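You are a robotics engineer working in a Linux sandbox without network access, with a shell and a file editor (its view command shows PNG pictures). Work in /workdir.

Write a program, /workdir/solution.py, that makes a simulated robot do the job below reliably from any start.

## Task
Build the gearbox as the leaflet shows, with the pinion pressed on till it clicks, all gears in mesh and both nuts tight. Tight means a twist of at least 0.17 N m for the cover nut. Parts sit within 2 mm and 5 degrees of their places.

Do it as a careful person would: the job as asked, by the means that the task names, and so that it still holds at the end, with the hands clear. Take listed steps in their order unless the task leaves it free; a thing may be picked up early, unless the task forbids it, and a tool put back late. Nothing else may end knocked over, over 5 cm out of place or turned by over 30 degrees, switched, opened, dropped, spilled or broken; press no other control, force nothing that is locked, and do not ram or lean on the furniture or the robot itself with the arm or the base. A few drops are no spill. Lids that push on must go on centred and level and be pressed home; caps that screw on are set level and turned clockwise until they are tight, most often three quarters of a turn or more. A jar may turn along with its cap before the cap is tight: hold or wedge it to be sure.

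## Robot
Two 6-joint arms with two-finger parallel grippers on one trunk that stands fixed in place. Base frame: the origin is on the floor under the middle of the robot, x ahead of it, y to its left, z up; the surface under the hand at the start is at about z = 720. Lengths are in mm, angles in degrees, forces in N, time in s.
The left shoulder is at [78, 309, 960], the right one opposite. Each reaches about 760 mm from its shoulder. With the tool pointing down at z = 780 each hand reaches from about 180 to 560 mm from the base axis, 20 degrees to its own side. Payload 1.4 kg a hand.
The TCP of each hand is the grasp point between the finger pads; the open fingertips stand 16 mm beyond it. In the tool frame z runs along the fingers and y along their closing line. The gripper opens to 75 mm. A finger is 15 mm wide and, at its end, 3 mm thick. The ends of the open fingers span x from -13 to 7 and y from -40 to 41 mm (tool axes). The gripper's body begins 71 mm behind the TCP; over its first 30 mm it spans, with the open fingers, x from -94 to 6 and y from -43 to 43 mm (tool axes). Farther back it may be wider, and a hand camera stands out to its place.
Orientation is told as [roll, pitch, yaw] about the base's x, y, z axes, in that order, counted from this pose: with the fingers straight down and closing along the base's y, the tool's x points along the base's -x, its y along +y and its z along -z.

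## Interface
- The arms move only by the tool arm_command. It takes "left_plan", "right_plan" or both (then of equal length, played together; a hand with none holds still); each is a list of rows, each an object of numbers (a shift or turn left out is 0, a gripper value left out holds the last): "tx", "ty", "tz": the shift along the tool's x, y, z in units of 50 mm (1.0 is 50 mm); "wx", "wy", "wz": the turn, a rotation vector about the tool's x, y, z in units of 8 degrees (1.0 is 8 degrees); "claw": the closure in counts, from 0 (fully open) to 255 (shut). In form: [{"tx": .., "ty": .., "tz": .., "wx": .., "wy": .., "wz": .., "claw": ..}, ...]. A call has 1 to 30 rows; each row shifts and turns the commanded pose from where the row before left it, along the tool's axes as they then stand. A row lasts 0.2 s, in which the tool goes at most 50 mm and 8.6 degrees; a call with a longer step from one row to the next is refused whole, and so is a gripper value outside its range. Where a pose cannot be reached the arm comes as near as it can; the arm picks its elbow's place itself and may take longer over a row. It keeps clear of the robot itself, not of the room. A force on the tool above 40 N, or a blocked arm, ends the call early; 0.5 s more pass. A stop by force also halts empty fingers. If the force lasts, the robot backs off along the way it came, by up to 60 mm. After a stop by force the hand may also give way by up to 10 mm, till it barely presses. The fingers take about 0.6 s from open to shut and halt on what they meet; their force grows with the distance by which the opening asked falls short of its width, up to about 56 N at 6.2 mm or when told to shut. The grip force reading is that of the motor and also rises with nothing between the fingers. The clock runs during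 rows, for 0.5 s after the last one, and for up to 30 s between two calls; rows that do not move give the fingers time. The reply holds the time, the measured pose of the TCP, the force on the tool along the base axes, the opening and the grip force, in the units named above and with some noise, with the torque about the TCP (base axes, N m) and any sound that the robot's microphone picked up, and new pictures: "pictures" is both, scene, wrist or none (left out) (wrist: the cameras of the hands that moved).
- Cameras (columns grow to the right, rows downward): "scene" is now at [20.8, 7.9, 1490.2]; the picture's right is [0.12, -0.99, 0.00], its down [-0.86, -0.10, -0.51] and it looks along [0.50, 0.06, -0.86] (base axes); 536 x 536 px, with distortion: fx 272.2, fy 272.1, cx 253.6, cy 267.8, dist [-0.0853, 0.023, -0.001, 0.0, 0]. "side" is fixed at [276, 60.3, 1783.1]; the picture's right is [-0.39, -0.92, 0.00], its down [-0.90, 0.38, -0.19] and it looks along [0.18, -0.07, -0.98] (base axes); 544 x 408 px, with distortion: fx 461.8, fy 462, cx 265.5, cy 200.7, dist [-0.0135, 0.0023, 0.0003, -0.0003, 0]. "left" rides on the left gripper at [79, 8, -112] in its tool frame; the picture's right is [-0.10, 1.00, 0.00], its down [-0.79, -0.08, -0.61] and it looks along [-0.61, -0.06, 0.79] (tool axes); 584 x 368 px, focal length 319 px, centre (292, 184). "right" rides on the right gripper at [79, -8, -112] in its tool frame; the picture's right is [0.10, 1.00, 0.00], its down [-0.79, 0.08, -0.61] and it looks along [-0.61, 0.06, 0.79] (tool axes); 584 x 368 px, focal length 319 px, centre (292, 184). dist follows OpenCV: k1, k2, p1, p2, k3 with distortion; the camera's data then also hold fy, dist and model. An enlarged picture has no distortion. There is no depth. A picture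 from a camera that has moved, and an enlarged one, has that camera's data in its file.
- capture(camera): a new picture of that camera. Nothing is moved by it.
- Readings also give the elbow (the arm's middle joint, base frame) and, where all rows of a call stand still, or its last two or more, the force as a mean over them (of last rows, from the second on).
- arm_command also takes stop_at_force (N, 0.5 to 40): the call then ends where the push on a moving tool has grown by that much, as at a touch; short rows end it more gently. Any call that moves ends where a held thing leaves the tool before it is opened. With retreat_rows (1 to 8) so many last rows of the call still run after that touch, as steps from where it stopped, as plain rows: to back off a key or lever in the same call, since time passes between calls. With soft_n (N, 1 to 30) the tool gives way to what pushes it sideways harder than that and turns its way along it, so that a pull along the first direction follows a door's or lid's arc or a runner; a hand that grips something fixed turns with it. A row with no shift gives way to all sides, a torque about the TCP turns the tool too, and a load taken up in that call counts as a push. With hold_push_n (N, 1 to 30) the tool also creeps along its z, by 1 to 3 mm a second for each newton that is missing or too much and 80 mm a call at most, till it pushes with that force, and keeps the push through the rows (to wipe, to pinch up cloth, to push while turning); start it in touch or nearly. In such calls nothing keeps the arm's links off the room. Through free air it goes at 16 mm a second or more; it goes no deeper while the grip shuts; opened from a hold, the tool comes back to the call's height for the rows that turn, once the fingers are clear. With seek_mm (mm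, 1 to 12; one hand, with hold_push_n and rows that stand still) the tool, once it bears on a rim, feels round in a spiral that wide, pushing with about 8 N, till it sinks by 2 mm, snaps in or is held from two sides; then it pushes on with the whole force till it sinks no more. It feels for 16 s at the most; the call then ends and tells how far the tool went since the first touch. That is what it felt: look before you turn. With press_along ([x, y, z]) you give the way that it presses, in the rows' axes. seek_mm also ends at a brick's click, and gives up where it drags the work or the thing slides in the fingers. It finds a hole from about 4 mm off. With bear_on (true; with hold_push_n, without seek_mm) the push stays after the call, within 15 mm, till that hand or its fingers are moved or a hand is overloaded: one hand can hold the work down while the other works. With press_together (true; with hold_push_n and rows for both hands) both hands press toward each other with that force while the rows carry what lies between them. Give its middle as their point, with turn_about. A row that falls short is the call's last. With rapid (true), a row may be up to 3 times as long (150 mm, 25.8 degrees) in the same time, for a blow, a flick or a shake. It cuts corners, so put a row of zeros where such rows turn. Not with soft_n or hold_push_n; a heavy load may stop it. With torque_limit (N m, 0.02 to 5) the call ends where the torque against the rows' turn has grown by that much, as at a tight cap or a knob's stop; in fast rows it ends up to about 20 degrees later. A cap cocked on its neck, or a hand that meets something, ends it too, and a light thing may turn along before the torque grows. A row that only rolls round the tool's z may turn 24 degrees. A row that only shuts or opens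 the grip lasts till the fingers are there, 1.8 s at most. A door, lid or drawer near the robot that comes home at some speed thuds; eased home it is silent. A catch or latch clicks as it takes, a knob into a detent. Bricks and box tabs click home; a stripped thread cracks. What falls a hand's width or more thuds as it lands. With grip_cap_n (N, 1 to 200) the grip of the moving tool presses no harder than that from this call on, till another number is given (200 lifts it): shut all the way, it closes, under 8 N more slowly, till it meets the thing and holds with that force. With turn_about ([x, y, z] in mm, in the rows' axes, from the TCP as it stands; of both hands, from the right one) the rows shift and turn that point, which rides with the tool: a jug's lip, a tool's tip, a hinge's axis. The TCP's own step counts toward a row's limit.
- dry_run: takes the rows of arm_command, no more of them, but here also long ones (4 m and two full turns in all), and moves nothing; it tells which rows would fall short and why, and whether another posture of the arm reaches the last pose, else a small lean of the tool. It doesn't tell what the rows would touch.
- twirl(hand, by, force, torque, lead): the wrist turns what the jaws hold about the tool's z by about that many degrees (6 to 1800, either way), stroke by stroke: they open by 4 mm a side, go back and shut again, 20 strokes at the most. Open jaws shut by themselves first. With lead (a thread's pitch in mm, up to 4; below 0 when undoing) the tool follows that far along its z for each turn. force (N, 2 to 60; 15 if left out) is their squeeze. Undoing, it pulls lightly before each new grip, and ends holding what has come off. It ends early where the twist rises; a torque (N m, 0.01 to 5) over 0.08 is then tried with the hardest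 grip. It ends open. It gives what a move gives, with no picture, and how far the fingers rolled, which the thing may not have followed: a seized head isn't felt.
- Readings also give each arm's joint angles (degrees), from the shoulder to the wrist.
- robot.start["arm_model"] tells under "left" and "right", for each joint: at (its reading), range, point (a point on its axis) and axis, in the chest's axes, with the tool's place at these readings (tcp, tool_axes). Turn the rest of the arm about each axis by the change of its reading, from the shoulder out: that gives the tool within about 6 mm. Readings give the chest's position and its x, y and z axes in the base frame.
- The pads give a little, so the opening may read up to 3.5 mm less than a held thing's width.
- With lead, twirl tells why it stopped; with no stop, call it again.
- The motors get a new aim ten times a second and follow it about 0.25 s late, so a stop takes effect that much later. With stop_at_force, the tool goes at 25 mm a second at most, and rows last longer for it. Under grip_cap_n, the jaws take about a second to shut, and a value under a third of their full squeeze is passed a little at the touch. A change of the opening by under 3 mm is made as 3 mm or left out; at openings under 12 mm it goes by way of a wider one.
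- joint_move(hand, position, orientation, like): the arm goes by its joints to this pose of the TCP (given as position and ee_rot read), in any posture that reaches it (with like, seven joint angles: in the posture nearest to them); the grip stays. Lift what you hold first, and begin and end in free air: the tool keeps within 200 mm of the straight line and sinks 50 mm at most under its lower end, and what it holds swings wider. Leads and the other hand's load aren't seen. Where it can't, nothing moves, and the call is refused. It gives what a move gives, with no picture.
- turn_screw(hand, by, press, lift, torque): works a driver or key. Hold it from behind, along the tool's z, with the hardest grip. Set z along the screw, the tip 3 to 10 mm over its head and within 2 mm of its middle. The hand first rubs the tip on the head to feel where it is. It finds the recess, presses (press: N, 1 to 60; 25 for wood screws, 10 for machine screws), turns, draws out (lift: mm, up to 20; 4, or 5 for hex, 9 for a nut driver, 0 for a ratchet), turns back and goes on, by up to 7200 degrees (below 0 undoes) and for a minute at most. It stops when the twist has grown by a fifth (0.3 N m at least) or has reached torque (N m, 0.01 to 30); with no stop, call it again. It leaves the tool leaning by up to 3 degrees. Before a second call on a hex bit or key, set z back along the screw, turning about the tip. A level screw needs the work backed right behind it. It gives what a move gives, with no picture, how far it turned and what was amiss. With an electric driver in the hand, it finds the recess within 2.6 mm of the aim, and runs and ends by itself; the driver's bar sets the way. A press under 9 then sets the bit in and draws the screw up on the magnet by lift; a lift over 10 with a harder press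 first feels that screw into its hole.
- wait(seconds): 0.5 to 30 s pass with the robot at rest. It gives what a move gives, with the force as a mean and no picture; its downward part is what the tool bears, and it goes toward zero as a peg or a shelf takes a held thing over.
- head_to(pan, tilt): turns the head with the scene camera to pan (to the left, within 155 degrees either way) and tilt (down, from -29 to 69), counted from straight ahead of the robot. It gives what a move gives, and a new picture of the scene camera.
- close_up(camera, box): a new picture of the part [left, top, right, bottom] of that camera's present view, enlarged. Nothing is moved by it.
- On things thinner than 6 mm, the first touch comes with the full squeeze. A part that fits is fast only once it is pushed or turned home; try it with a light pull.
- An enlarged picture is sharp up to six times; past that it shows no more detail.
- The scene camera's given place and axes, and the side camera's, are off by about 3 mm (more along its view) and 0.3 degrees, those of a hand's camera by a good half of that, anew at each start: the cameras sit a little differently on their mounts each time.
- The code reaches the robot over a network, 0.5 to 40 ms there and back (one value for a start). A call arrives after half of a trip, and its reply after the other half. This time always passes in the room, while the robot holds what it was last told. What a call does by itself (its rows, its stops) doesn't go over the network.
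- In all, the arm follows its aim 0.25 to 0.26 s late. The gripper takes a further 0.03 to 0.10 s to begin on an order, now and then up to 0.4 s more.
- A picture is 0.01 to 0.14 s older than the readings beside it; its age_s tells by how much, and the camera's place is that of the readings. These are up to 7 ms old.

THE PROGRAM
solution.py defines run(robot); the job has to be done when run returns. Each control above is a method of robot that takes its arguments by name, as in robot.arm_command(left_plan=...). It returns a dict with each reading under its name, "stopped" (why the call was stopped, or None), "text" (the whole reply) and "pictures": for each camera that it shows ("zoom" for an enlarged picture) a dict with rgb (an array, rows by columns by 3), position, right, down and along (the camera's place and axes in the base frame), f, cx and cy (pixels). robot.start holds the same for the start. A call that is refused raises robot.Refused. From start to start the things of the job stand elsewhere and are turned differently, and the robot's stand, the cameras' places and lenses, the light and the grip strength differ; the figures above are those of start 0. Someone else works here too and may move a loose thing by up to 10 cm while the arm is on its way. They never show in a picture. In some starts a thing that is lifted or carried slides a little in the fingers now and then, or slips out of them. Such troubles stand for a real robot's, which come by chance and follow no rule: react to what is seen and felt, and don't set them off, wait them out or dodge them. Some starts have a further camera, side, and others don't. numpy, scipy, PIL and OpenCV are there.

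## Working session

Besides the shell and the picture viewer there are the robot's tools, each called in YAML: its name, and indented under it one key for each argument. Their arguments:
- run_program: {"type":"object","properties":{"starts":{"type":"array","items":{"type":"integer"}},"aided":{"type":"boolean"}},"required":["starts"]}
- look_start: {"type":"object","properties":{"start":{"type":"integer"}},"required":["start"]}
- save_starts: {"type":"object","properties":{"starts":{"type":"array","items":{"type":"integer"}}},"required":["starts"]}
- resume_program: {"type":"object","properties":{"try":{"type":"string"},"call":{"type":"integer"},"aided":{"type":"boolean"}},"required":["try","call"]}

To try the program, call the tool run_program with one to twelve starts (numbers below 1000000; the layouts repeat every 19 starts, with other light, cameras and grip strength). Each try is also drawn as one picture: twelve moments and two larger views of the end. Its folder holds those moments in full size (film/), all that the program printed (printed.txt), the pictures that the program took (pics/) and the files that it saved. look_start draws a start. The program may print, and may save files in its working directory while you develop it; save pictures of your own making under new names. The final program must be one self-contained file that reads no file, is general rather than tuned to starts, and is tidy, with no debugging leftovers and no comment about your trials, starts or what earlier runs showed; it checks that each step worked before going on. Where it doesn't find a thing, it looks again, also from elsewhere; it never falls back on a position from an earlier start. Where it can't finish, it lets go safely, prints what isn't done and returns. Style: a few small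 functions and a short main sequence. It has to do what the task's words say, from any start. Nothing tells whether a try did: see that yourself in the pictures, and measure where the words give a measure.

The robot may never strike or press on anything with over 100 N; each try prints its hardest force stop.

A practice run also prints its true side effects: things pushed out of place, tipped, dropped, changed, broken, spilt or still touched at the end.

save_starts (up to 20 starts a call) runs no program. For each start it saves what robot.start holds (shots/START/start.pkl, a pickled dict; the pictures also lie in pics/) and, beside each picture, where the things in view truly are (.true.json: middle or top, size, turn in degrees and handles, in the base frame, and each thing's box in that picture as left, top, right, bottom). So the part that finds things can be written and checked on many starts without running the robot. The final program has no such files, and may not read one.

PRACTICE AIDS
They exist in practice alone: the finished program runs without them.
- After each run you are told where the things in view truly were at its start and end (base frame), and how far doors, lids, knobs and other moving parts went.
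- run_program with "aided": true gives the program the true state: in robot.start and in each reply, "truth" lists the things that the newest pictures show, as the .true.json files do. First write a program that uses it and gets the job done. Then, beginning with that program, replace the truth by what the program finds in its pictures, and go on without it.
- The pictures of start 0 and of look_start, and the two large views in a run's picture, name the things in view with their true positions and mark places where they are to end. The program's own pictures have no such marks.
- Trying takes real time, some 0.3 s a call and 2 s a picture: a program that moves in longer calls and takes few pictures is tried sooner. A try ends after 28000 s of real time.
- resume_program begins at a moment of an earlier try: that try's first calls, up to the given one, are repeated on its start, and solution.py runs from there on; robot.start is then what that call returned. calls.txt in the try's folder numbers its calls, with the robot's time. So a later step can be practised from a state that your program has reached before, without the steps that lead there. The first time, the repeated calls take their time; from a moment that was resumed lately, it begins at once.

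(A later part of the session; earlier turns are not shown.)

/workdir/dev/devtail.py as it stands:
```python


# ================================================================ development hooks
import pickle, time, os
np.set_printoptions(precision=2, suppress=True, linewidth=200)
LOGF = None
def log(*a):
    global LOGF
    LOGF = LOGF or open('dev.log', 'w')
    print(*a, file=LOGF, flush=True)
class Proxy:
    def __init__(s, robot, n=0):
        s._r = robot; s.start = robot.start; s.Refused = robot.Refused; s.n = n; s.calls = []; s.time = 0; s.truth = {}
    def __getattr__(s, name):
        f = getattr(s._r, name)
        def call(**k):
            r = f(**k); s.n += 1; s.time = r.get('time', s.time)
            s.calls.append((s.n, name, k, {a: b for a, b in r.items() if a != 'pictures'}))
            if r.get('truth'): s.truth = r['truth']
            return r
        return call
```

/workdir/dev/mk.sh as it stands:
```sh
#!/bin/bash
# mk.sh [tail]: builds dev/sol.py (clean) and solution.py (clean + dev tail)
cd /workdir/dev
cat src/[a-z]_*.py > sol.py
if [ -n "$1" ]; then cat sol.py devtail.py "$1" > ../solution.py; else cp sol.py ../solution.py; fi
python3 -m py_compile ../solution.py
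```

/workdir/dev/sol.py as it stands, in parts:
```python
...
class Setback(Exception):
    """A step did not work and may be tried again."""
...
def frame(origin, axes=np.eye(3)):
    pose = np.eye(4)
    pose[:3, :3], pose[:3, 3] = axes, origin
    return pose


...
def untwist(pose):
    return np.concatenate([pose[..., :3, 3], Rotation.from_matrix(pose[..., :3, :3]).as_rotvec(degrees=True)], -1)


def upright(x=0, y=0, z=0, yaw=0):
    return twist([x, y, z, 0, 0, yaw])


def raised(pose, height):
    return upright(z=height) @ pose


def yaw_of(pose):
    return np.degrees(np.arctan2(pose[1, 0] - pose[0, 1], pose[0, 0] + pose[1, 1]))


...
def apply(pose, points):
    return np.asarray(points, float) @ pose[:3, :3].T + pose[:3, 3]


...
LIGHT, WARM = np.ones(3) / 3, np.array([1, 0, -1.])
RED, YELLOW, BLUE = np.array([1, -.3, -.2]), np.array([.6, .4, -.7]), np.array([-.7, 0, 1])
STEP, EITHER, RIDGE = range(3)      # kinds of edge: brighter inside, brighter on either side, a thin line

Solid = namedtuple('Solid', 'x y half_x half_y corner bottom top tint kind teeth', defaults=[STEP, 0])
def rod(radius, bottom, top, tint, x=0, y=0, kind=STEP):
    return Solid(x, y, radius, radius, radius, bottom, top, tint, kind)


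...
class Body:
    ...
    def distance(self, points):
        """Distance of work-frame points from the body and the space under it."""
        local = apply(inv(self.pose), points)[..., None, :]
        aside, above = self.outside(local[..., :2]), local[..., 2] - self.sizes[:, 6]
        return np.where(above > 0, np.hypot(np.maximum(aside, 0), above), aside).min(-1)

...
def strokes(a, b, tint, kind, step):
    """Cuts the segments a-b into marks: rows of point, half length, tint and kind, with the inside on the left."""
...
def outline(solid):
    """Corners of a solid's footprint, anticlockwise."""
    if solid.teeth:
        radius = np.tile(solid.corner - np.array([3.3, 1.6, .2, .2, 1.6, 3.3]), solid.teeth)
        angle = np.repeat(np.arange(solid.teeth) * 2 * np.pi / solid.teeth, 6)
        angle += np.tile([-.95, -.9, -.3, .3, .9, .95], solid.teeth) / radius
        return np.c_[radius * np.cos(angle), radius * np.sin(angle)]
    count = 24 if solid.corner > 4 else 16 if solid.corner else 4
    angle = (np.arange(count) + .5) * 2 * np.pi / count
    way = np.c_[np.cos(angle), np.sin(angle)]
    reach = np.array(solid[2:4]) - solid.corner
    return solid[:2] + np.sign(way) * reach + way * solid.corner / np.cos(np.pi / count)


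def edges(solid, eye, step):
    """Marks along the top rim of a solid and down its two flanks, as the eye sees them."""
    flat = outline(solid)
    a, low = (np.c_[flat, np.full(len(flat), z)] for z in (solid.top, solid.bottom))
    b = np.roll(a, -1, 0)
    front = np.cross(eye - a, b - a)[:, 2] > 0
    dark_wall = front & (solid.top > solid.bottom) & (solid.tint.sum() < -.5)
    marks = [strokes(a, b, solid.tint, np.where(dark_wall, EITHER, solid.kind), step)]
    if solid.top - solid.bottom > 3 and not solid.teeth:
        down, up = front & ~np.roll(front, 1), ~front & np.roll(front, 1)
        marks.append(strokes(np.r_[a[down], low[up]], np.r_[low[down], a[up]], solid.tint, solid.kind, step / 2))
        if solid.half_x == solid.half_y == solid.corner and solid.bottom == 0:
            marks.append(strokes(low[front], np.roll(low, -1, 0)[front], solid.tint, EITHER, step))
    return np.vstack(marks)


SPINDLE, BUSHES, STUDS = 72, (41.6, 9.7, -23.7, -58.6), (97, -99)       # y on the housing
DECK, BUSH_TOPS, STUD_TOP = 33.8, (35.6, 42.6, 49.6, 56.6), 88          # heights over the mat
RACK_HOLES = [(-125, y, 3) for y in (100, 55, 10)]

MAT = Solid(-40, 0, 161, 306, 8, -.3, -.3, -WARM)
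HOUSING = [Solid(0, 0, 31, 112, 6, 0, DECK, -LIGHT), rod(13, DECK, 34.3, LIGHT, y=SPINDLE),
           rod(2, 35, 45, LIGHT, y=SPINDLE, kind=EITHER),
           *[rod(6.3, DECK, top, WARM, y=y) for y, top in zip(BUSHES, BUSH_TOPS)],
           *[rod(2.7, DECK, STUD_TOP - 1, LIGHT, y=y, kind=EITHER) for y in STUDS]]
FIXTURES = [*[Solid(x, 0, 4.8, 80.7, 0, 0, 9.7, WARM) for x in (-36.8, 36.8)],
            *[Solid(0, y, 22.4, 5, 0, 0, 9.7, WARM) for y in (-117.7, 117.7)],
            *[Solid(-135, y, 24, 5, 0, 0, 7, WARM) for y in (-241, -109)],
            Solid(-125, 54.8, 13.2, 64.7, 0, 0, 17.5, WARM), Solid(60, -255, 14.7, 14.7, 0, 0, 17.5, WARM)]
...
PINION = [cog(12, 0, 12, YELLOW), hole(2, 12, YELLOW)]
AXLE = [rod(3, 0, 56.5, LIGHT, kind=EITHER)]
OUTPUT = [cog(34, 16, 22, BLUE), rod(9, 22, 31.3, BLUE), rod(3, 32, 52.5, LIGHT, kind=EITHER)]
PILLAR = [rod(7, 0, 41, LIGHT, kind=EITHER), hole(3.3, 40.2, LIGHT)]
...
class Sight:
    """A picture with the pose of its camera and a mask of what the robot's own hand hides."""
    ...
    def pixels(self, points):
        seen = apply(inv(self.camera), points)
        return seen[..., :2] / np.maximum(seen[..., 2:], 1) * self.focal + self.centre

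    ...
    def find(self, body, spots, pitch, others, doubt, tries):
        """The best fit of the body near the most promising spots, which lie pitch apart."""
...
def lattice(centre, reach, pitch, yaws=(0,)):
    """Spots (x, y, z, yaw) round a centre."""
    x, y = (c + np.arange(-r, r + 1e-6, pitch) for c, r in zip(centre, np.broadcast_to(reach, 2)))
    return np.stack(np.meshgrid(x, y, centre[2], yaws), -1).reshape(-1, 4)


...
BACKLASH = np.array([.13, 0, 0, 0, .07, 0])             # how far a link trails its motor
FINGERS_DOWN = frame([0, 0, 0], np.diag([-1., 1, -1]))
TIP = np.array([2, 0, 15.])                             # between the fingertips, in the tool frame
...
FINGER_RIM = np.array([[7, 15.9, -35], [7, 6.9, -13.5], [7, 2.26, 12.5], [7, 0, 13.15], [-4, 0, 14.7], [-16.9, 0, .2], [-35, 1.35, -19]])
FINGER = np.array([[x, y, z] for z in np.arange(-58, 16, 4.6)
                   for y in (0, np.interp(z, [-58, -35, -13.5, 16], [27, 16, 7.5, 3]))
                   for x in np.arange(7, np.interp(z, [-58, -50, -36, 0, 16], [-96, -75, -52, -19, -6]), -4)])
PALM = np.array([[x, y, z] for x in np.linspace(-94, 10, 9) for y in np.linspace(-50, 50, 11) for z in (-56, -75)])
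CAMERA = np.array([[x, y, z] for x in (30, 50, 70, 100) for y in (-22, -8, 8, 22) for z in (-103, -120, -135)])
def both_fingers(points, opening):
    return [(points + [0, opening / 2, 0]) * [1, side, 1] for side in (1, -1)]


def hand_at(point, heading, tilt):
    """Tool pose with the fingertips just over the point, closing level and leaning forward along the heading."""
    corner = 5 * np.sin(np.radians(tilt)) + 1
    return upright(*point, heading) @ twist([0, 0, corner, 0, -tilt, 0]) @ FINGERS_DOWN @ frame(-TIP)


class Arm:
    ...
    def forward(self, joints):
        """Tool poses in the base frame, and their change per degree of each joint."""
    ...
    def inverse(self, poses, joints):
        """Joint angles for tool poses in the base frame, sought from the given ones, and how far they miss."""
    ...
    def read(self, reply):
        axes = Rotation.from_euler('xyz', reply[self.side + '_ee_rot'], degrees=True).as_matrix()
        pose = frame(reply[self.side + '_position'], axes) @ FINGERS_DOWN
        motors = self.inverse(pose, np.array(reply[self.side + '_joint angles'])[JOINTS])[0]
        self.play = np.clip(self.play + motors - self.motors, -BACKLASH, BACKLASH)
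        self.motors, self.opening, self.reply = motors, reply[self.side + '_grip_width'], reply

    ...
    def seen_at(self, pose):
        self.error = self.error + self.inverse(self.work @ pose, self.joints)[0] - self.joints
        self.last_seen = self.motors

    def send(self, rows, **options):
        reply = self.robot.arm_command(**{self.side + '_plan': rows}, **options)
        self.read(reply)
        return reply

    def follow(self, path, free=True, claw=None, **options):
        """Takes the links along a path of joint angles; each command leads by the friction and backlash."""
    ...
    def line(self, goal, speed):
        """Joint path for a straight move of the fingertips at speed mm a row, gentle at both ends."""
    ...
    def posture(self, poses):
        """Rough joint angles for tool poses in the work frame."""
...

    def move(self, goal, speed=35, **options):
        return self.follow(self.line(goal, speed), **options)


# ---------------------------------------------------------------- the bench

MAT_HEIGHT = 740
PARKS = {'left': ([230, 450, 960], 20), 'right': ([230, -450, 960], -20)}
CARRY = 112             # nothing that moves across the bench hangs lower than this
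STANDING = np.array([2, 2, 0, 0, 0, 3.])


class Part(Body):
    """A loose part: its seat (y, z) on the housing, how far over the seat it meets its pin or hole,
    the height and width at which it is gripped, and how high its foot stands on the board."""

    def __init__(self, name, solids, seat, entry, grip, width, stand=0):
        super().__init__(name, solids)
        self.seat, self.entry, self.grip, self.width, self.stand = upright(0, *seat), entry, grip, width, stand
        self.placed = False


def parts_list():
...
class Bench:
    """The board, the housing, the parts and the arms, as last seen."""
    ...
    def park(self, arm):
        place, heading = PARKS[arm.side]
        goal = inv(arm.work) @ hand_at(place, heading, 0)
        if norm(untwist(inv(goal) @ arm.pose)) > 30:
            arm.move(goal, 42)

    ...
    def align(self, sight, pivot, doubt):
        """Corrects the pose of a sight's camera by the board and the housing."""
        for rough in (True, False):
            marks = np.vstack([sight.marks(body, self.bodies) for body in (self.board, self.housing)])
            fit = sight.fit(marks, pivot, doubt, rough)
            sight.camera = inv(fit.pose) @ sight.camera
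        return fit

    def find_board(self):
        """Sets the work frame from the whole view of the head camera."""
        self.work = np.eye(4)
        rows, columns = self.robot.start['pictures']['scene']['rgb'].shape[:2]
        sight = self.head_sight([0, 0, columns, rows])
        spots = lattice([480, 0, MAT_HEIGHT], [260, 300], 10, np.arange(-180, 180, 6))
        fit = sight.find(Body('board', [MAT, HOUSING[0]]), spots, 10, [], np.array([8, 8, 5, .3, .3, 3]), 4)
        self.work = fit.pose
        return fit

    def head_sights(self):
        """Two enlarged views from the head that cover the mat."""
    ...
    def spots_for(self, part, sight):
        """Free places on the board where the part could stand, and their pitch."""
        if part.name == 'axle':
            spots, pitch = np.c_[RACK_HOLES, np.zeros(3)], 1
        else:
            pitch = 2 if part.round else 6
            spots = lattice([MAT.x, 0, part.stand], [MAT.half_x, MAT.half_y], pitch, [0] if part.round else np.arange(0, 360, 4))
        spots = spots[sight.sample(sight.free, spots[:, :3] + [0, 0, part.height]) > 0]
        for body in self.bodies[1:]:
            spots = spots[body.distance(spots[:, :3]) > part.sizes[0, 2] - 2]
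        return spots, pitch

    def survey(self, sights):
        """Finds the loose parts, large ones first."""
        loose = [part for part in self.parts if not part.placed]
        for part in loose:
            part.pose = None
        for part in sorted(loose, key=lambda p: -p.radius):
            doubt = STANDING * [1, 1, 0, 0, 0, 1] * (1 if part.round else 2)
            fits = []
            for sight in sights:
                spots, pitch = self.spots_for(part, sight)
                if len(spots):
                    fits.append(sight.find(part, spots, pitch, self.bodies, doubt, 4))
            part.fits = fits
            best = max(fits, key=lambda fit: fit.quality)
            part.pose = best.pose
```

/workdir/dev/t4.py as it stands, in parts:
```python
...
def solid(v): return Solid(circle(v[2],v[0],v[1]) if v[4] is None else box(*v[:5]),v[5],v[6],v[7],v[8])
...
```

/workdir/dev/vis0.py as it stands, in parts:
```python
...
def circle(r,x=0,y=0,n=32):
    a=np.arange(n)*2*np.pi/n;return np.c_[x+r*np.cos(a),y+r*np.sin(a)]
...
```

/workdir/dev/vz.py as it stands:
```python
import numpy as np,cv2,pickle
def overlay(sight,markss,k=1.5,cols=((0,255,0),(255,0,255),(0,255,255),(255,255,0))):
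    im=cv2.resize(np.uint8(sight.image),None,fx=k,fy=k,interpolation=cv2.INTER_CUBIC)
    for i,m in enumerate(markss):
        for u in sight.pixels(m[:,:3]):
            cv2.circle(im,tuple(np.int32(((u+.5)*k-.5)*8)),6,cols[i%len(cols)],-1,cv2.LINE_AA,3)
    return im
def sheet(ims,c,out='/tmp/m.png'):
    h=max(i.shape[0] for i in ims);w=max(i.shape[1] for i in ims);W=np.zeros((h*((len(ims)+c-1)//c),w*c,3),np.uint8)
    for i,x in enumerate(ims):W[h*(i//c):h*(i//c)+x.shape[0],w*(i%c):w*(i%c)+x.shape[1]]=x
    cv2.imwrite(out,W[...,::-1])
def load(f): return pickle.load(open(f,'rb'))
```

View /tmp/m.png

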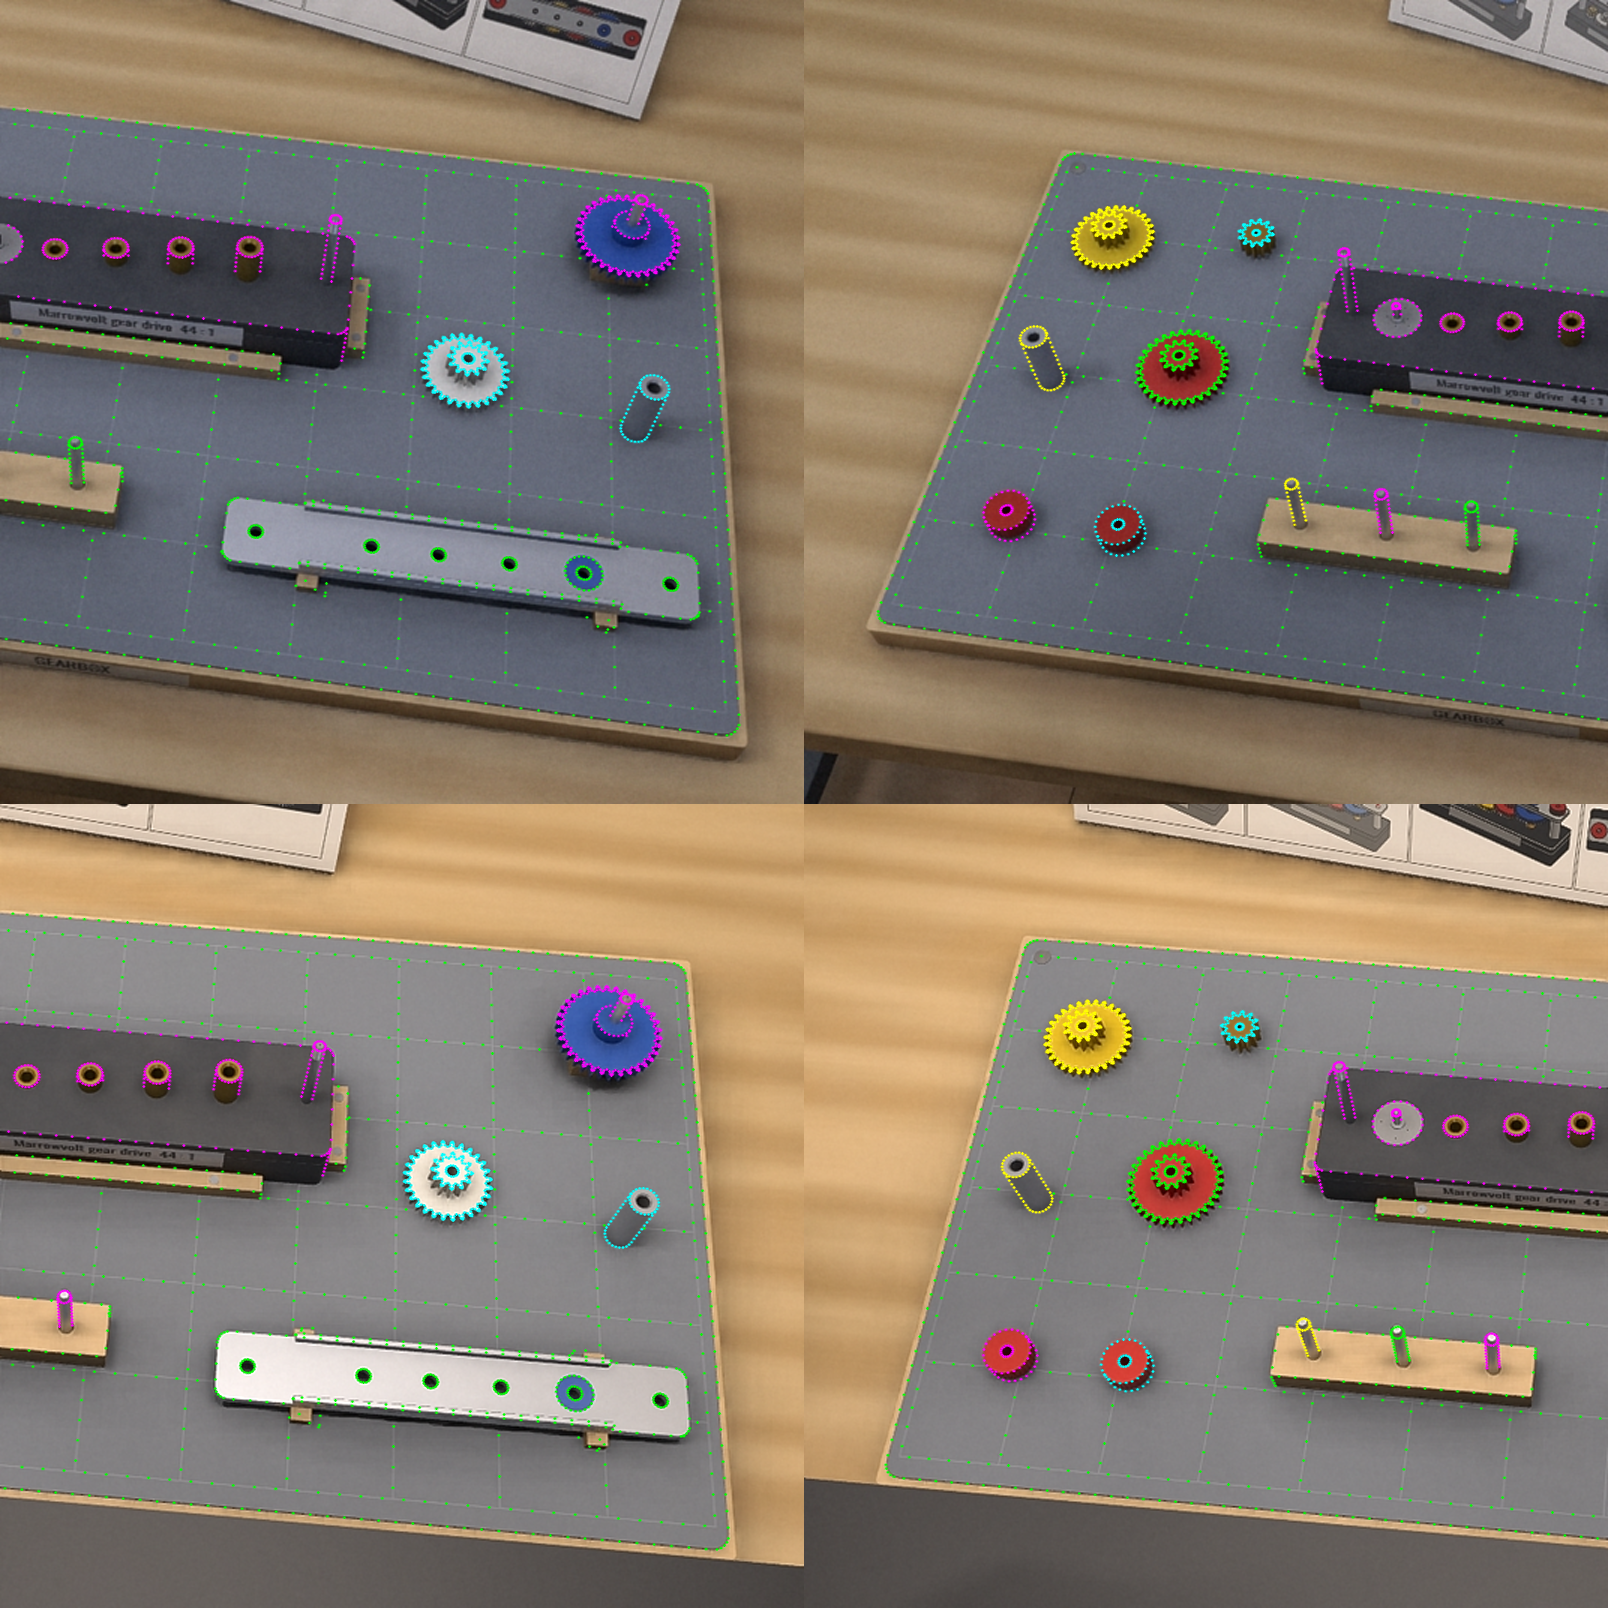

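```bash
cd /workdir/dev/src; python3 - <<'E'
s=open('a_geometry.py').read()
s=s.replace("""STEP, EITHER, RIDGE = range(3)      # kinds of edge: brighter inside, brighter on either side, a thin line""",
"""STEP, EITHER, RIDGE = range(3)      # kinds of edge: brighter inside, brighter on either side, a thin line
SHANK = 3                           # a rod of which only the flanks show""")
s=s.replace("""        angle = np.repeat(np.arange(solid.teeth) * 2 * np.pi / solid.teeth, 6)
""","""        first = 0 if solid.teeth == 12 else .5          # unturned, a small gear has a tooth on +y and a wheel a gap
        angle = np.repeat((np.arange(solid.teeth) + first) * 2 * np.pi / solid.teeth + np.pi / 2, 6)
""")
a=s.index("    marks = [strokes(a, b, solid.tint, np.where(dark");b=s.index("SPINDLE, BUSHES")
s=s[:a]+'''    down, up = front & ~np.roll(front, 1), ~front & np.roll(front, 1)
    flanks = np.r_[a[down], low[up]], np.r_[low[down], a[up]]
    if solid.kind == SHANK:
        return strokes(*flanks, solid.tint, EITHER, step / 3)
    marks = [strokes(a, b, solid.tint, np.where(dark_wall, EITHER, solid.kind), step)]
    if solid.top - solid.bottom > 3 and not solid.teeth:
        marks.append(strokes(*flanks, solid.tint, solid.kind, step / 2))
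        if solid.half_x == solid.half_y == solid.corner and solid.bottom == 0:
            marks.append(strokes(low[front], np.roll(low, -1, 0)[front], solid.tint, EITHER, step))
    return np.vstack(marks)


def pin(radius, bottom, top, y=0):
    """A steel pin with tapered ends."""
    return [rod(radius, bottom + 3, top - 3, LIGHT, y=y, kind=SHANK), rod(radius * .63, bottom, top, LIGHT, y=y, kind=EITHER)]


'''+s[b:]
s=s.replace("""           rod(2, 35, 45, LIGHT, y=SPINDLE, kind=EITHER),
""","""           rod(2, 36, 44.5, LIGHT, y=SPINDLE, kind=SHANK),
""")
s=s.replace("""           *[rod(2.7, DECK, STUD_TOP - 1, LIGHT, y=y, kind=EITHER) for y in STUDS]]""","""           *[solid for y in STUDS for solid in pin(2.8, DECK - 3, STUD_TOP, y)]]""")
s=s.replace("(-241, -109)","(-246, -104)")
s=s.replace("AXLE = [rod(3, 0, 56.5, LIGHT, kind=EITHER)]","AXLE = pin(3, 0, 58)")
s=s.replace("rod(3, 32, 52.5, LIGHT, kind=EITHER)]","*pin(3, 0, 54)]")
s=s.replace('''from the body and the space under it."""''','''from each solid and the space under it (..., solid)."""''')
s=s.replace("aside).min(-1)","aside)")
open('a_geometry.py','w').write(s)
s=open('c_arm.py').read()
s=s.replace('''    def move(self, goal, speed=35, **options):
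        return self.follow(self.line(goal, speed), **options)
''','''    def move(self, goal, speed=35, **options):
        return self.follow(self.line(goal, speed), **options)

    def miss(self, goal, point):
        """What a point that rides on the tool lacks to its place at the goal, and the turn that is lacking."""
        pose = self.pose
        return np.r_[apply(goal, point) - apply(pose, point), untwist(goal @ inv(pose))[3:]]

    def trim(self, goal, point, weight):
        """A small correction by those joints whose jerks harm the least."""
        pose, slope = self.forward(self.joints)
        slope[:3] += np.radians(np.cross(slope[3:].T, pose[:3, :3] @ point)).T
        slope = np.kron(np.eye(2), self.work[:3, :3].T) @ slope * weight[:, None]
        miss, options = self.miss(goal, point) * weight, []
        for used in np.array(list(np.ndindex((2,) * 6))):
            step = np.linalg.lstsq(slope * used, miss, rcond=1e-4)[0]
            options.append((norm(miss - slope @ step) ** 2 + norm(slope * used * JERK) ** 2 + .02 * step @ step, step))
        return self.follow([self.joints + min(options, key=lambda option: option[0])[1]])

    def set_opening(self, width):
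        return self.send([{'claw': claw_for(width)}])
''')
s=s.replace('''def hand_at(''','''def claw_for(opening):
    return int(np.clip(round(255 * (1 - opening / 75)), 0, 255))


def hand_at(''')
s=s.replace("FINGERS_DOWN =","JERK = .08                                              # how far off a small step of a joint ends\nFINGERS_DOWN =",1)
open('c_arm.py','w').write(s)
s=open('d_bench.py').read()
s=s.replace("spots = spots[body.distance(spots[:, :3]) >","spots = spots[body.distance(spots[:, :3]).min(1) >")
s=s.replace("""        self.work = fit.pose
        return fit
""","""        self.work = fit.pose
        return fit
""")
s=s.replace("            part.fits = fits\n","")
s+='''        for name in ('axle', 'pillar', 'nut'):
            alike = [part for part in loose if part.name == name]
            for part, pose in zip(alike, sorted((part.pose for part in alike), key=lambda pose: -pose[1, 3])):
                part.pose = pose

    def start(self):
        for arm in self.arms:
            self.park(arm)
        self.find_board()
        sights = self.head_sights()
        self.survey(sights)
        for arm in self.arms:
            arm.work = self.work
            self.calibrate(arm)

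    def calibrate(self, arm):
        """Finds from the open fingers how the camera sits on the hand."""
        sight = Sight(self.robot.start['pictures'][arm.side], arm.mount)
        left, right = both_fingers(FINGER_RIM, 75)
        marks = strokes(np.r_[left[:-1], right[1:]], np.r_[left[1:], right[:-1]], -LIGHT, STEP, 2)
        fit = sight.fit(marks, np.eye(4), np.array([2, 2, 2, .15, .15, .15]), True)
        arm.mount = inv(fit.pose) @ arm.mount
        return fit

    def hand_sight(self, arm, picture):
        hand = [apply(arm.pose, points) for points in both_fingers(FINGER, arm.opening + 1) + [PALM * [1, 1.5, 1]]]
        return Sight(picture, arm.pose @ arm.mount, hand)

    def look(self, arm):
        """Takes a picture with the hand camera and learns from it where the hand truly is."""
        picture = self.robot.capture(camera=arm.side)['pictures'][arm.side]
        gone = 100 if arm.last_seen is None else min(norm(arm.motors - arm.last_seen), 60)
        doubt = np.repeat([1.2 + .08 * gone, .3 + .025 * gone], 3)
        for widen in (1, 2):
            sight = self.hand_sight(arm, picture)
            fit = self.align(sight, frame(apply(arm.pose, TIP)), widen * doubt)
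            if fit.quality > .3:
                arm.seen_at(sight.camera @ inv(arm.mount))
                return self.hand_sight(arm, picture)
        raise Setback('the hand camera cannot make out the board')

    def refind(self, sight, part, reach):
        """Looks for a standing part within reach of where it was."""
        spots = lattice(part.pose[:3, 3], reach, 1, [yaw_of(part.pose)])
        fit = sight.find(part, spots, 1, [body for body in self.bodies if body is not part], STANDING, 2)
        if fit.quality > .4:
            part.pose = fit.pose
        return fit

    def check_hold(self, sight, arm):
        """Measures how the part sits in the fingers now."""
        part, pose = arm.load, arm.pose
        pivot = upright(*apply(pose, TIP), yaw_of(pose @ FINGERS_DOWN))
        fit = sight.fit(sight.marks(part, self.bodies), pivot, np.array([.5, .3, 1, .3, 1.5, 1]), True)
        if fit.quality > .3:
            arm.hold = inv(pose) @ fit.pose @ part.pose
        return fit

    def gaps(self, poses, opening, but):
        """The least gap between the hand at each pose and each solid on the bench."""
        points = np.vstack(both_fingers(FINGER, opening) + [PALM, CAMERA])
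        points = points @ poses[:, :3, :3].swapaxes(1, 2) + poses[:, None, :3, 3]
        gaps = []
        for body in self.bodies:
            if body is not but:
                near = (points[..., 2] < body.pose[2, 3] + body.height + 20) & (norm(points[..., :2] - body.pose[:2, 3], axis=-1) < body.radius + 30)
                gap = np.full(near.shape + (len(body.solids),), 20, np.float32)
                gap[near] = body.distance(points[near])
                gaps.append(gap.min(1))
        return np.hstack(gaps)

    def effort(self, arm, poses, opening, part):
        """How awkward it is for the arm to stand at each pose and to rise from it."""
        cost = np.zeros(len(poses))
        for rise in (0, CARRY + part.grip + 15 - poses[0, 2, 3]):
            joints, miss = arm.inverse(arm.work @ raised(poses, rise), arm.posture(poses))
            room = np.minimum(joints - arm.limits[:, 0], arm.limits[:, 1] - joints).min(1)
            cost += (np.maximum(60 - joints[:, 2], 0) / 30) ** 2 + (joints[:, 5] / 110) ** 2
            cost[(miss > .5) | (room < 7) | (joints[:, 2] < 20)] = np.inf
        able = np.isfinite(cost)
        if able.any():
            gaps = self.gaps(poses[able], opening, part)
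            cost[able] += (np.maximum(6 - gaps, 0) ** 2).sum(1) / 5 + np.where(gaps.min(1) < .3, 100, 0)
        return cost

    def plan(self, part):
        """The arm and the grip with which the part is best taken and set down."""
        options = []
        for arm in self.arms:
            for tilt in (10, 18, 25, 30, 35, 40):
                if part.round:
                    grips = np.array([hand_at([0, 0, part.grip], heading, tilt) for heading in range(-120, 121, 5)])
                else:
                    grips = np.array([hand_at([0, y, part.grip], heading, tilt) for heading in (-90, 90) for y in range(-50, 51, 10)])
                origin = frame(part.pose[:3, 3]) if part.round else part.pose
                take = self.effort(arm, origin @ grips, part.width + 14, part)
                put = self.effort(arm, self.housing.pose @ part.seat @ grips, part.width + 7, part)
                if not part.round:
                    take = put = (take + put + (grips[:, 1, 3] / 40) ** 2) / 2
                i, j = np.argmin(take), np.argmin(put)
                options.append((take[i] + put[j] + ((tilt - 10) / 20) ** 2, Plan(arm, inv(part.pose) @ origin @ grips[i], grips[j], tilt)))
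        cost, plan = min(options, key=lambda option: option[0])
        if cost > 100:
            raise Setback(f'no hand can bring the {part.name} to its place')
        return plan, cost


'''
s=s.replace("class Part(Body):","Plan = namedtuple('Plan', 'arm take put tilt')\n\n\nclass Part(Body):")
open('d_bench.py','w').write(s)
E
cd ..; cat > u4.py <<'E'
from sol import *
from vz import *
import time,sys
np.set_printoptions(precision=1,suppress=True,linewidth=160)
class R: pass
POS=[(65,170),(-125,100),(-125,55),(-125,10),(-25,-175),(55,255),(-30,190),(60,-255),(-45,262),(-45,-262),(-135,-175),(-135,255),(-135,195)]
r=R();r.start=load('../shots/0/start.pkl')
for B in [(507,-10),(507,90),(457,-60),(357,-60),(357,140),(407,40)]:
    b=Bench(r);t=time.time();out=[]
    for a in b.arms:a.work=upright(B[0]+40,B[1],740)
    for p,x in zip(b.parts,POS):p.pose=upright(*x,p.stand)
    for p in b.parts:
        try:
            pl,c=b.plan(p);a=pl.arm;g=[p.pose@pl.take,p.seat@pl.put];el=[a.inverse(a.work@x,a.posture(x))[0][2] for x in g]
            out.append('%s %s t%d h%d/%d e%d/%d c%.1f g%.1f'%(p.name[:4],a.side[0],pl.tilt,*[round(yaw_of(x@FINGERS_DOWN)) for x in g],*el,c,b.gaps(g[1][None],p.width+7,p).min()))
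        except Setback as e:out.append(str(e))
        p.pose=p.seat
    print(B,round(time.time()-t,1),' | '.join(out))
E
./mk.sh; python3 u4.py
```

```text
(507, -10) 10.2 pini l t30 h-15/-80 e66/58 c4.0 g4.5 | axle l t30 h-30/-30 e117/68 c1.0 g20.0 | axle r t30 h45/30 e92/60 c1.3 g16.1 | axle r t30 h40/30 e102/69 c1.0 g16.9 | whit r t40 h15/80 e115/53 c3.0 g5.6 | yell l t30 h-5/-5 e77/56 c1.9 g4.3 | red  l t30 h-15/-30 e103/50 c1.8 g5.3 | blue r t25 h5/25 e64/66 c0.7 g8.3 | pill l t25 h-5/-25 e104/70 c0.6 g7.7 | pill r t25 h5/70 e104/62 c1.2 g5.1 | cove l t40 h-90/-90 e63/43 c4.3 g17.5 | nut l t25 h-10/-25 e130/67 c2.9 g3.5 | nut r t35 h55/20 e62/89 c3.8 g3.5
(507, 90) 9.6 pini l t25 h-5/-80 e63/64 c3.7 g4.5 | axle l t18 h-15/-20 e113/61 c0.4 g20.0 | axle l t25 h-25/-20 e117/71 c0.6 g15.2 | axle l t25 h-30/-25 e112/65 c0.7 g15.6 | whit l t35 h-40/-50 e60/89 c1.9 g5.6 | yell l t25 h5/-55 e68/68 c0.8 g6.2 | red  l t25 h-5/-30 e101/66 c0.6 g5.5 | blue r t35 h15/35 e78/63 c1.6 g9.6 | pill l t18 h5/-15 e93/69 c0.2 g7.7 | pill r t35 h15/65 e113/64 c1.8 g5.9 | cove l t30 h-90/-90 e77/49 c2.6 g17.8 | nut l t18 h5/-15 e122/67 c2.5 g3.4 | nut l t30 h0/-30 e136/55 c3.4 g3.5
(457, -60) 12.4 pini l t25 h-20/-80 e71/65 c3.3 g4.5 | axle r t25 h45/35 e97/74 c0.6 g20.0 | axle r t18 h45/30 e97/67 c0.2 g14.4 | axle r t18 h40/25 e106/74 c0.2 g16.6 | whit r t18 h10/50 e103/60 c0.3 g6.1 | yell l t25 h-10/-55 e85/54 c1.0 g6.2 | red  l t30 h-25/-55 e112/54 c1.3 g7.3 | blue r t18 h0/25 e73/80 c0.2 g7.7 | pill l t18 h-15/-30 e106/65 c0.2 g7.7 | pill r t10 h-5/80 e99/72 c0.6 g5.7 | cove r t18 h90/90 e126/59 c1.9 g17.7 | nut l t18 h-20/-30 e131/62 c2.5 g3.4 | nut r t18 h55/20 e59/84 c2.8 g3.4
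(357, -60) 13.9 pini l t10 h-25/-60 e81/80 c2.5 g4.5 | axle r t10 h60/40 e95/79 c0.0 g20.0 | axle r t10 h55/35 e106/87 c0.0 g12.7 | axle r t10 h50/35 e117/93 c0.0 g13.9 | whit r t10 h10/55 e121/81 c0.0 g5.7 | yell l t18 h-15/-55 e107/76 c0.2 g6.9 | red  l t18 h-30/-50 e122/64 c0.2 g9.4 | blue r t10 h0/30 e97/99 c0.0 g7.5 | pill l t10 h-20/-40 e123/84 c0.0 g7.7 | pill r t10 h-5/80 e127/105 c0.5 g5.7 | cove r t10 h90/90 e147/86 c1.2 g17.5 | nut l t10 h-25/-40 e145/82 c2.4 g3.4 | nut r t10 h65/25 e66/102 c2.4 g3.4
(357, 140) 12.2 pini l t10 h0/-60 e97/111 c2.7 g4.5 | axle l t10 h-15/-20 e143/107 c0.0 g20.0 | axle l t10 h-25/-25 e139/103 c0.0 g15.4 | axle l t10 h-35/-30 e134/98 c0.0 g16.6 | whit l t10 h-45/-80 e76/109 c0.6 g6.9 | yell l t18 h15/-55 e108/113 c0.3 g6.9 | red  l t10 h5/-30 e124/99 c0.0 g6.0 | blue r t18 h25/50 e96/65 c0.2 g10.8 | pill l t10 h20/-10 e123/111 c0.0 g7.7 | pill r t18 h30/80 e124/76 c0.4 g6.3 | cove l t10 h-90/-90 e100/101 c0.8 g17.9 | nut l t10 h25/-10 e146/109 c2.4 g3.4 | nut l t10 h10/-40 e150/83 c2.4 g3.4
(407, 40) 13.1 pini l t10 h-10/-60 e75/85 c2.6 g4.5 | axle l t10 h-30/-30 e122/77 c0.0 g20.0 | axle l t10 h-40/-35 e115/70 c0.0 g15.2 | axle l t18 h-45/-35 e117/77 c0.2 g15.3 | whit r t25 h25/70 e118/62 c0.7 g6.3 | yell l t18 h0/-55 e95/85 c0.2 g6.9 | red  l t10 h-10/-35 e108/62 c0.1 g6.8 | blue r t10 h10/35 e76/61 c0.1 g7.8 | pill l t10 h0/-25 e114/87 c0.0 g7.7 | pill r t10 h15/80 e111/73 c0.4 g5.7 | cove l t18 h-90/-90 e70/75 c0.8 g17.8 | nut l t10 h0/-25 e139/85 c2.4 g3.4 | nut l t18 h-15/-45 e145/51 c2.8 g3.4
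```

```bash
cd /workdir/dev; cat > src/e_steps.py <<'E'
# ---------------------------------------------------------------- taking and setting down

def hang_of(arm):
    """How far the fingertips or the load hang below the tool's origin."""
    lowest = min(apply(arm.pose, TIP)[2], (arm.pose @ arm.hold)[2, 3] if arm.load else np.inf)
    return arm.pose[2, 3] - lowest


def travel(bench, arm, goal, opening=None):
    """Rises, crosses the bench and stops high over the goal."""
    for other in bench.arms:
        if other is not arm:
            bench.park(other)
    level = CARRY + hang_of(arm)
    if arm.pose[2, 3] < level - 10:
        arm.move(raised(arm.pose, level - arm.pose[2, 3]), 25)
    arm.move(raised(goal, max(level - goal[2, 3], 25)), claw=None if opening is None else claw_for(opening))


def settle(arm, goal, point=TIP, within=1., **options):
    """Moves to the goal and corrects by the joints' readings."""
    arm.move(goal(), 20, **options)
    for _ in range(3):
        if norm(arm.miss(goal(), point)[:3]) < within:
            break
        arm.trim(goal(), point, np.array([1, 1, 1, .7, .7, .7]))


def pick(bench, part, plan):
    arm, opening = plan.arm, part.width + 14
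    turn = yaw_of(part.pose)

    def grip(height=0):
        yaw = turn if part.round else yaw_of(part.pose)
        return upright(*part.pose[:3, 3] + [0, 0, height], yaw) @ plan.take

    travel(bench, arm, grip(), opening)
    bench.look(arm)
    clear = min(part.height, 45) - part.grip + 4
    for height, reach in ((clear + 18, 8), (clear, 3)):
        arm.move(grip(height), 25)
        if bench.refind(bench.look(arm), part, reach).quality < .4:
            raise Setback(f'the {part.name} is not where it was')
    settle(arm, grip)
    bench.look(arm)
    if norm(arm.miss(grip(), TIP)[:3]) > 1.3:
        settle(arm, grip)
    arm.set_opening(0)
    bench.refind(bench.look(arm), part, 3)
    arm.load, arm.hold = part, inv(arm.pose) @ part.pose
    if abs(arm.opening - part.width + 1.5) > 3.5:
        raise Setback(f'the fingers missed the {part.name}')
    arm.move(raised(arm.pose, 25), 8)


def seat_goal(bench, arm, yaw, height):
    """The tool pose that holds the load upright over its seat."""
    return bench.housing.pose @ arm.load.seat @ upright(z=height, yaw=yaw) @ inv(arm.hold)


def offer(bench, arm, plan):
    """Brings the load to just over its pin or hole; returns the yaw at which it is offered."""
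    part = arm.load
    yaw = yaw_of(plan.put @ arm.hold) if part.round else 0
    travel(bench, arm, seat_goal(bench, arm, yaw, part.entry))
    bench.check_hold(bench.look(arm), arm)
    for height in (8, 2):
        arm.move(seat_goal(bench, arm, yaw, part.entry + height), 20)
        bench.check_hold(bench.look(arm), arm)
    for _ in range(6):
        goal = seat_goal(bench, arm, yaw, part.entry + 1.5)
        miss = arm.miss(goal, arm.hold[:3, 3])
        if norm(miss[:2]) < .4 and abs(miss[2]) < 1.2:
            break
        arm.trim(goal, arm.hold[:3, 3], np.array([1, 1, .4, .5, .5, .5]))
        bench.look(arm)
    return yaw


E
cat >> devtail.py <<'E'
def overlay(sight, markss, k=1.5, cols=((0,255,0),(255,0,255),(0,255,255),(255,255,0))):
    im = cv2.resize(np.uint8(sight.image), None, fx=k, fy=k, interpolation=cv2.INTER_CUBIC)
    for i, m in enumerate(markss):
        for u in sight.pixels(m[:, :3]):
            cv2.circle(im, tuple(np.int32(((u+.5)*k-.5)*8)), 4, cols[min(i, 3)], -1, cv2.LINE_AA, 3)
    return im
def hook(cls, name):
    f = getattr(cls, name)
    def deco(g):
        setattr(cls, name, lambda self, *a, **k: g(f, self, *a, **k))
    return deco
def stamp(r): return '[%d %.0f]' % (r.n, r.time)
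def state(b):
    return dict(work=b.work, housing=b.housing.pose, parts=[{k: v for k, v in p.__dict__.items() if k in ('pose', 'placed', 'stand')} for p in b.parts],
                arms=[dict({k: v for k, v in a.__dict__.items() if k not in ('robot', 'load', 'reply')}, load=b.parts.index(a.load) if a.load else None) for a in b.arms])
def save(b, tag):
    os.makedirs('st', exist_ok=True); pickle.dump(state(b), open('st/%s_%d.pkl' % (tag, b.robot.n), 'wb')); log(stamp(b.robot), 'STATE', tag)
def restore(robot, f):
    s = pickle.load(open(f, 'rb')); b = Bench.__new__(Bench); r = Proxy(robot, int(f[:-4].split('_')[-1]))
    r.start = pickle.load(open(os.path.dirname(f) + '/start.pkl', 'rb')); Bench.__init__(b, r)
    os.makedirs('st', exist_ok=True); pickle.dump(r.start, open('st/start.pkl', 'wb'))
    b.work = s['work']; b.housing.pose = s['housing']
    for p, d in zip(b.parts, s['parts']): p.__dict__.update(d)
    for a, d in zip(b.arms, s['arms']): a.__dict__.update(d); a.load = None if d['load'] is None else b.parts[d['load']]
    return b
def begin(robot):
    os.makedirs('st', exist_ok=True); pickle.dump(dict(robot.start), open('st/start.pkl', 'wb'))
    return Bench(Proxy(robot))
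def finish(b):
    pickle.dump(b.robot.calls, open('calls.pkl', 'wb')); pickle.dump(MOVES, open('moves.pkl', 'wb'))
def snap(b, sight, part=None, tag=''):
    os.makedirs('ov', exist_ok=True)
    ms = [np.vstack([sight.marks(x, b.bodies) for x in (b.board, b.housing)])] + ([sight.marks(part, b.bodies)] if part else [])
    cv2.imwrite('ov/%03d%s.jpg' % (b.robot.n, tag), overlay(sight, ms)[..., ::-1])
MOVES = []
@hook(Bench, 'align')
def _(f, b, sight, pivot, doubt):
    r = f(b, sight, pivot, doubt); b.lastfit = r; return r
@hook(Bench, 'look')
def _(f, b, arm):
    before = arm.pose; st = state(b); s = f(b, arm); d = untwist(arm.pose @ inv(before)); d[:3] = apply(arm.pose, TIP) - apply(before, TIP)
    log(stamp(b.robot), 'look', arm.side[0], 'q%.2f' % b.lastfit.quality, 'sd%.2f' % norm(b.lastfit.spread[:3]), 'corr', d, 'tip', apply(arm.pose, TIP), *(['load', untwist(arm.pose @ arm.hold)] if arm.load else []))
    os.makedirs('lk', exist_ok=True); pickle.dump((st, arm.side, np.uint8(s.image), s.focal, s.centre, state(b)), open('lk/%03d.pkl' % b.robot.n, 'wb'))
    snap(b, s, arm.load); return s
@hook(Bench, 'refind')
def _(f, b, sight, part, reach):
    r = f(b, sight, part, reach); log('    refind', part.name, 'q%.2f' % r.quality, r.pose is not None and untwist(r.pose)[[0, 1, 2, 5]]); snap(b, sight, part); return r
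@hook(Bench, 'check_hold')
def _(f, b, sight, arm):
    before = arm.pose @ arm.hold; r = f(b, sight, arm); d = untwist(arm.pose @ arm.hold @ inv(before)); d[:3] = (arm.pose @ arm.hold - before)[:3, 3]
    log('    hold q%.2f' % r.quality, 'change', d, 'sd', r.spread); snap(b, sight, arm.load); return r
@hook(Bench, 'calibrate')
def _(f, b, arm):
    r = f(b, arm); log('mount', arm.side, r.quality, untwist(r.pose)); return r
@hook(Arm, 'follow')
def _(f, a, path, free=True, **k):
    m0, l0, j0, p0 = a.motors, a.lag, a.joints, a.play; r = f(a, path, free, **k)
    MOVES.append((a.robot.n, a.side, free, m0, l0, p0, np.array(path) - j0, a.motors, a.lag, a.joints - j0))
    log(stamp(a.robot), 'move n%d' % len(path), 'want', path[-1] - j0, 'err', a.joints - path[-1], 'mm', a.forward(a.joints)[0][:3, 3] - a.forward(path[-1])[0][:3, 3], *([] if free else ['lag', a.lag]), said(r))
    return r
@hook(Arm, 'set_opening')
def _(f, a, w):
    r = f(a, w); log(stamp(a.robot), 'open', w, '->', a.opening, r[a.side + '_grip_force'], said(r)); return r
def said(r):
    keys = ('time:', 'left_', 'right_', 'chest', 'head pan')
    return ' '.join(l for l in r['text'].split('\n') if not l.startswith(keys))[:300]
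def force(a):
    r = a.reply; return 'F%s T%s' % (r.get(a.side + '_mean force', r[a.side + '_force']), r[a.side + '_torque'])
E
cat > x2.py <<'E'
def run(robot):
    b = begin(robot)
    try:
        b.start(); save(b, 'start')
        p = b.parts[0]; plan, c = b.plan(p); a = plan.arm; log(a.side, plan.tilt)
        pick(b, p, plan); yaw = offer(b, a, plan); save(b, 'offered')
        log(a.reply['text'])
        a.move(seat_goal(b, a, yaw, p.entry - 3), free=False); log(force(a)); b.check_hold(b.look(a), a)
        for k in range(9):
            a.send([dict(zip(('tx', 'ty', 'tz'), map(float, a.pose[2, :3] * -3 / 50))), {'tx': 0}, {'tx': 0}])
            log(k, untwist(a.pose @ a.hold), a.motors, force(a), said(a.reply))
            if k % 3 == 2: b.check_hold(b.look(a), a)
            if a.reply['stopped']: break
        for k in range(4): a.send([dict(zip(('tx', 'ty', 'tz'), map(float, a.pose[2, :3] * 7 / 50)))]); log(k, untwist(a.pose @ a.hold), a.motors, force(a), said(a.reply))
        a.set_opening(30); a.load = None; a.lag *= 0
        a.move(raised(a.pose, 30)); b.look(a)
    finally:
        finish(b)
E
./mk.sh x2.py
```

```text
(no output)
```

run_program:
  starts: [12,3]
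  aided: true

```text
start 12: the program ran to its end; ended at 66 s after 54 calls; force stops 0; side effects: none; picture: runs/008_start12/film.png
truly, at the start (base frame, mm): gear axle middle [272.0, 90.0, 772.0], turned -90.0 degrees; gear axle middle [272.0, 45.0, 772.0], turned -90.0 degrees; gear axle middle [272.0, 0.0, 772.0], turned -90.0 degrees; white gear middle [372.0, -185.0, 748.0], turned -90.0 degrees; yellow gear middle [452.0, 245.0, 748.0], turned -90.0 degrees; red gear middle [367.0, 180.0, 748.0], turned -90.0 degrees; blue output gear middle [457.0, -265.0, 769.0], turned -90.0 degrees; cover pillar middle [352.0, 252.0, 760.0], turned -90.0 degrees; cover pillar middle [352.0, -272.0, 760.0], turned -90.0 degrees; bearing cover middle [262.0, -185.0, 752.0], turned -90.0 degrees; motor pinion middle [462.0, 160.0, 746.0], turned -90.0 degrees; cover nut middle [262.0, 245.0, 746.0], turned -90.0 degrees; cover nut middle [262.0, 185.0, 746.0], turned -90.0 degrees; motor spindle middle [397.0, 62.0, 779.0], turned to 0.0 degrees (shut 0.0, open 360.0); motor housing middle [397.0, -10.0, 784.0], turned -90.0 degrees; grey work board middle [357.0, -10.0, 739.0], turned -90.0 degrees
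truly, at the end (base frame, mm): gear axle middle [272.0, 90.0, 772.0], turned -90.0 degrees; gear axle middle [272.0, 45.0, 772.0], turned -90.0 degrees; gear axle middle [272.0, 0.0, 772.0], turned -90.0 degrees; white gear middle [372.0, -185.0, 748.0], turned -90.0 degrees; yellow gear middle [452.0, 245.0, 748.0], turned -90.0 degrees; red gear middle [367.0, 180.0, 748.0], turned -90.0 degrees; blue output gear middle [457.0, -265.0, 769.0], turned -90.0 degrees; cover pillar middle [352.0, 252.0, 760.0], turned -90.0 degrees; cover pillar middle [352.0, -272.0, 760.0], turned -90.0 degrees; bearing cover middle [262.0, -185.0, 752.0], turned -90.0 degrees; motor pinion middle [397.0, 62.0, 783.0], turned -132.0 degrees; cover nut middle [262.0, 245.0, 746.0], turned -90.0 degrees; cover nut middle [262.0, 185.0, 746.0], turned -90.0 degrees; motor spindle middle [397.0, 62.0, 779.0], turned to -0.0 degrees (shut 0.0, open 360.0); motor housing middle [397.0, -10.0, 784.0], turned -90.0 degrees; grey work board middle [357.0, -10.0, 739.0], turned -90.0 degrees
truly, parts that move: motor spindle turns from 0 (shut) to 360 (open) degrees: 0 at the start, -0.2 to 0 on the way, -0 at the end

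start 3: the program ran to its end; ended at 69 s after 59 calls; force stops 0; side effects: none; picture: runs/008_start3/film.png
truly, at the start (base frame, mm): gear axle middle [422.0, 190.0, 772.0], turned -90.0 degrees; gear axle middle [422.0, 145.0, 772.0], turned -90.0 degrees; gear axle middle [422.0, 100.0, 772.0], turned -90.0 degrees; white gear middle [522.0, -85.0, 748.0], turned -90.0 degrees; yellow gear middle [602.0, 345.0, 748.0], turned -90.0 degrees; red gear middle [517.0, 280.0, 748.0], turned -90.0 degrees; blue output gear middle [607.0, -165.0, 769.0], turned -90.0 degrees; cover pillar middle [502.0, 352.0, 760.0], turned -90.0 degrees; cover pillar middle [502.0, -172.0, 760.0], turned -90.0 degrees; bearing cover middle [412.0, -85.0, 752.0], turned -90.0 degrees; motor pinion middle [612.0, 260.0, 746.0], turned -90.0 degrees; cover nut middle [412.0, 345.0, 746.0], turned -90.0 degrees; cover nut middle [412.0, 285.0, 746.0], turned -90.0 degrees; grey work board middle [507.0, 90.0, 739.0], turned -90.0 degrees; motor housing middle [547.0, 90.0, 784.0], turned -90.0 degrees
truly, at the end (base frame, mm): gear axle middle [422.0, 190.0, 772.0], turned -90.0 degrees; gear axle middle [422.0, 145.0, 772.0], turned -90.0 degrees; gear axle middle [422.0, 100.0, 772.0], turned -90.0 degrees; white gear middle [522.0, -85.0, 748.0], turned -90.0 degrees; yellow gear middle [602.0, 345.0, 748.0], turned -90.0 degrees; red gear middle [517.0, 280.0, 748.0], turned -90.0 degrees; blue output gear middle [607.0, -165.0, 769.0], turned -90.0 degrees; cover pillar middle [502.0, 352.0, 760.0], turned -90.0 degrees; cover pillar middle [502.0, -172.0, 760.0], turned -90.0 degrees; bearing cover middle [412.0, -85.0, 752.0], turned -90.0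 degrees; motor pinion middle [547.0, 162.0, 783.0], turned -165.0 degrees; cover nut middle [412.0, 345.0, 746.0], turned -90.0 degrees; cover nut middle [412.0, 285.0, 746.0], turned -90.0 degrees; motor spindle middle [547.0, 162.0, 779.0], turned to -0.0 degrees (shut 0.0, open 360.0); motor housing middle [547.0, 90.0, 784.0], turned -90.0 degrees; grey work board middle [507.0, 90.0, 739.0], turned -90.0 degrees
truly, parts that move: motor spindle turns from 0 (shut) to 360 (open) degrees: 0 at the start, 0 to 0 on the way, -0 at the end
```

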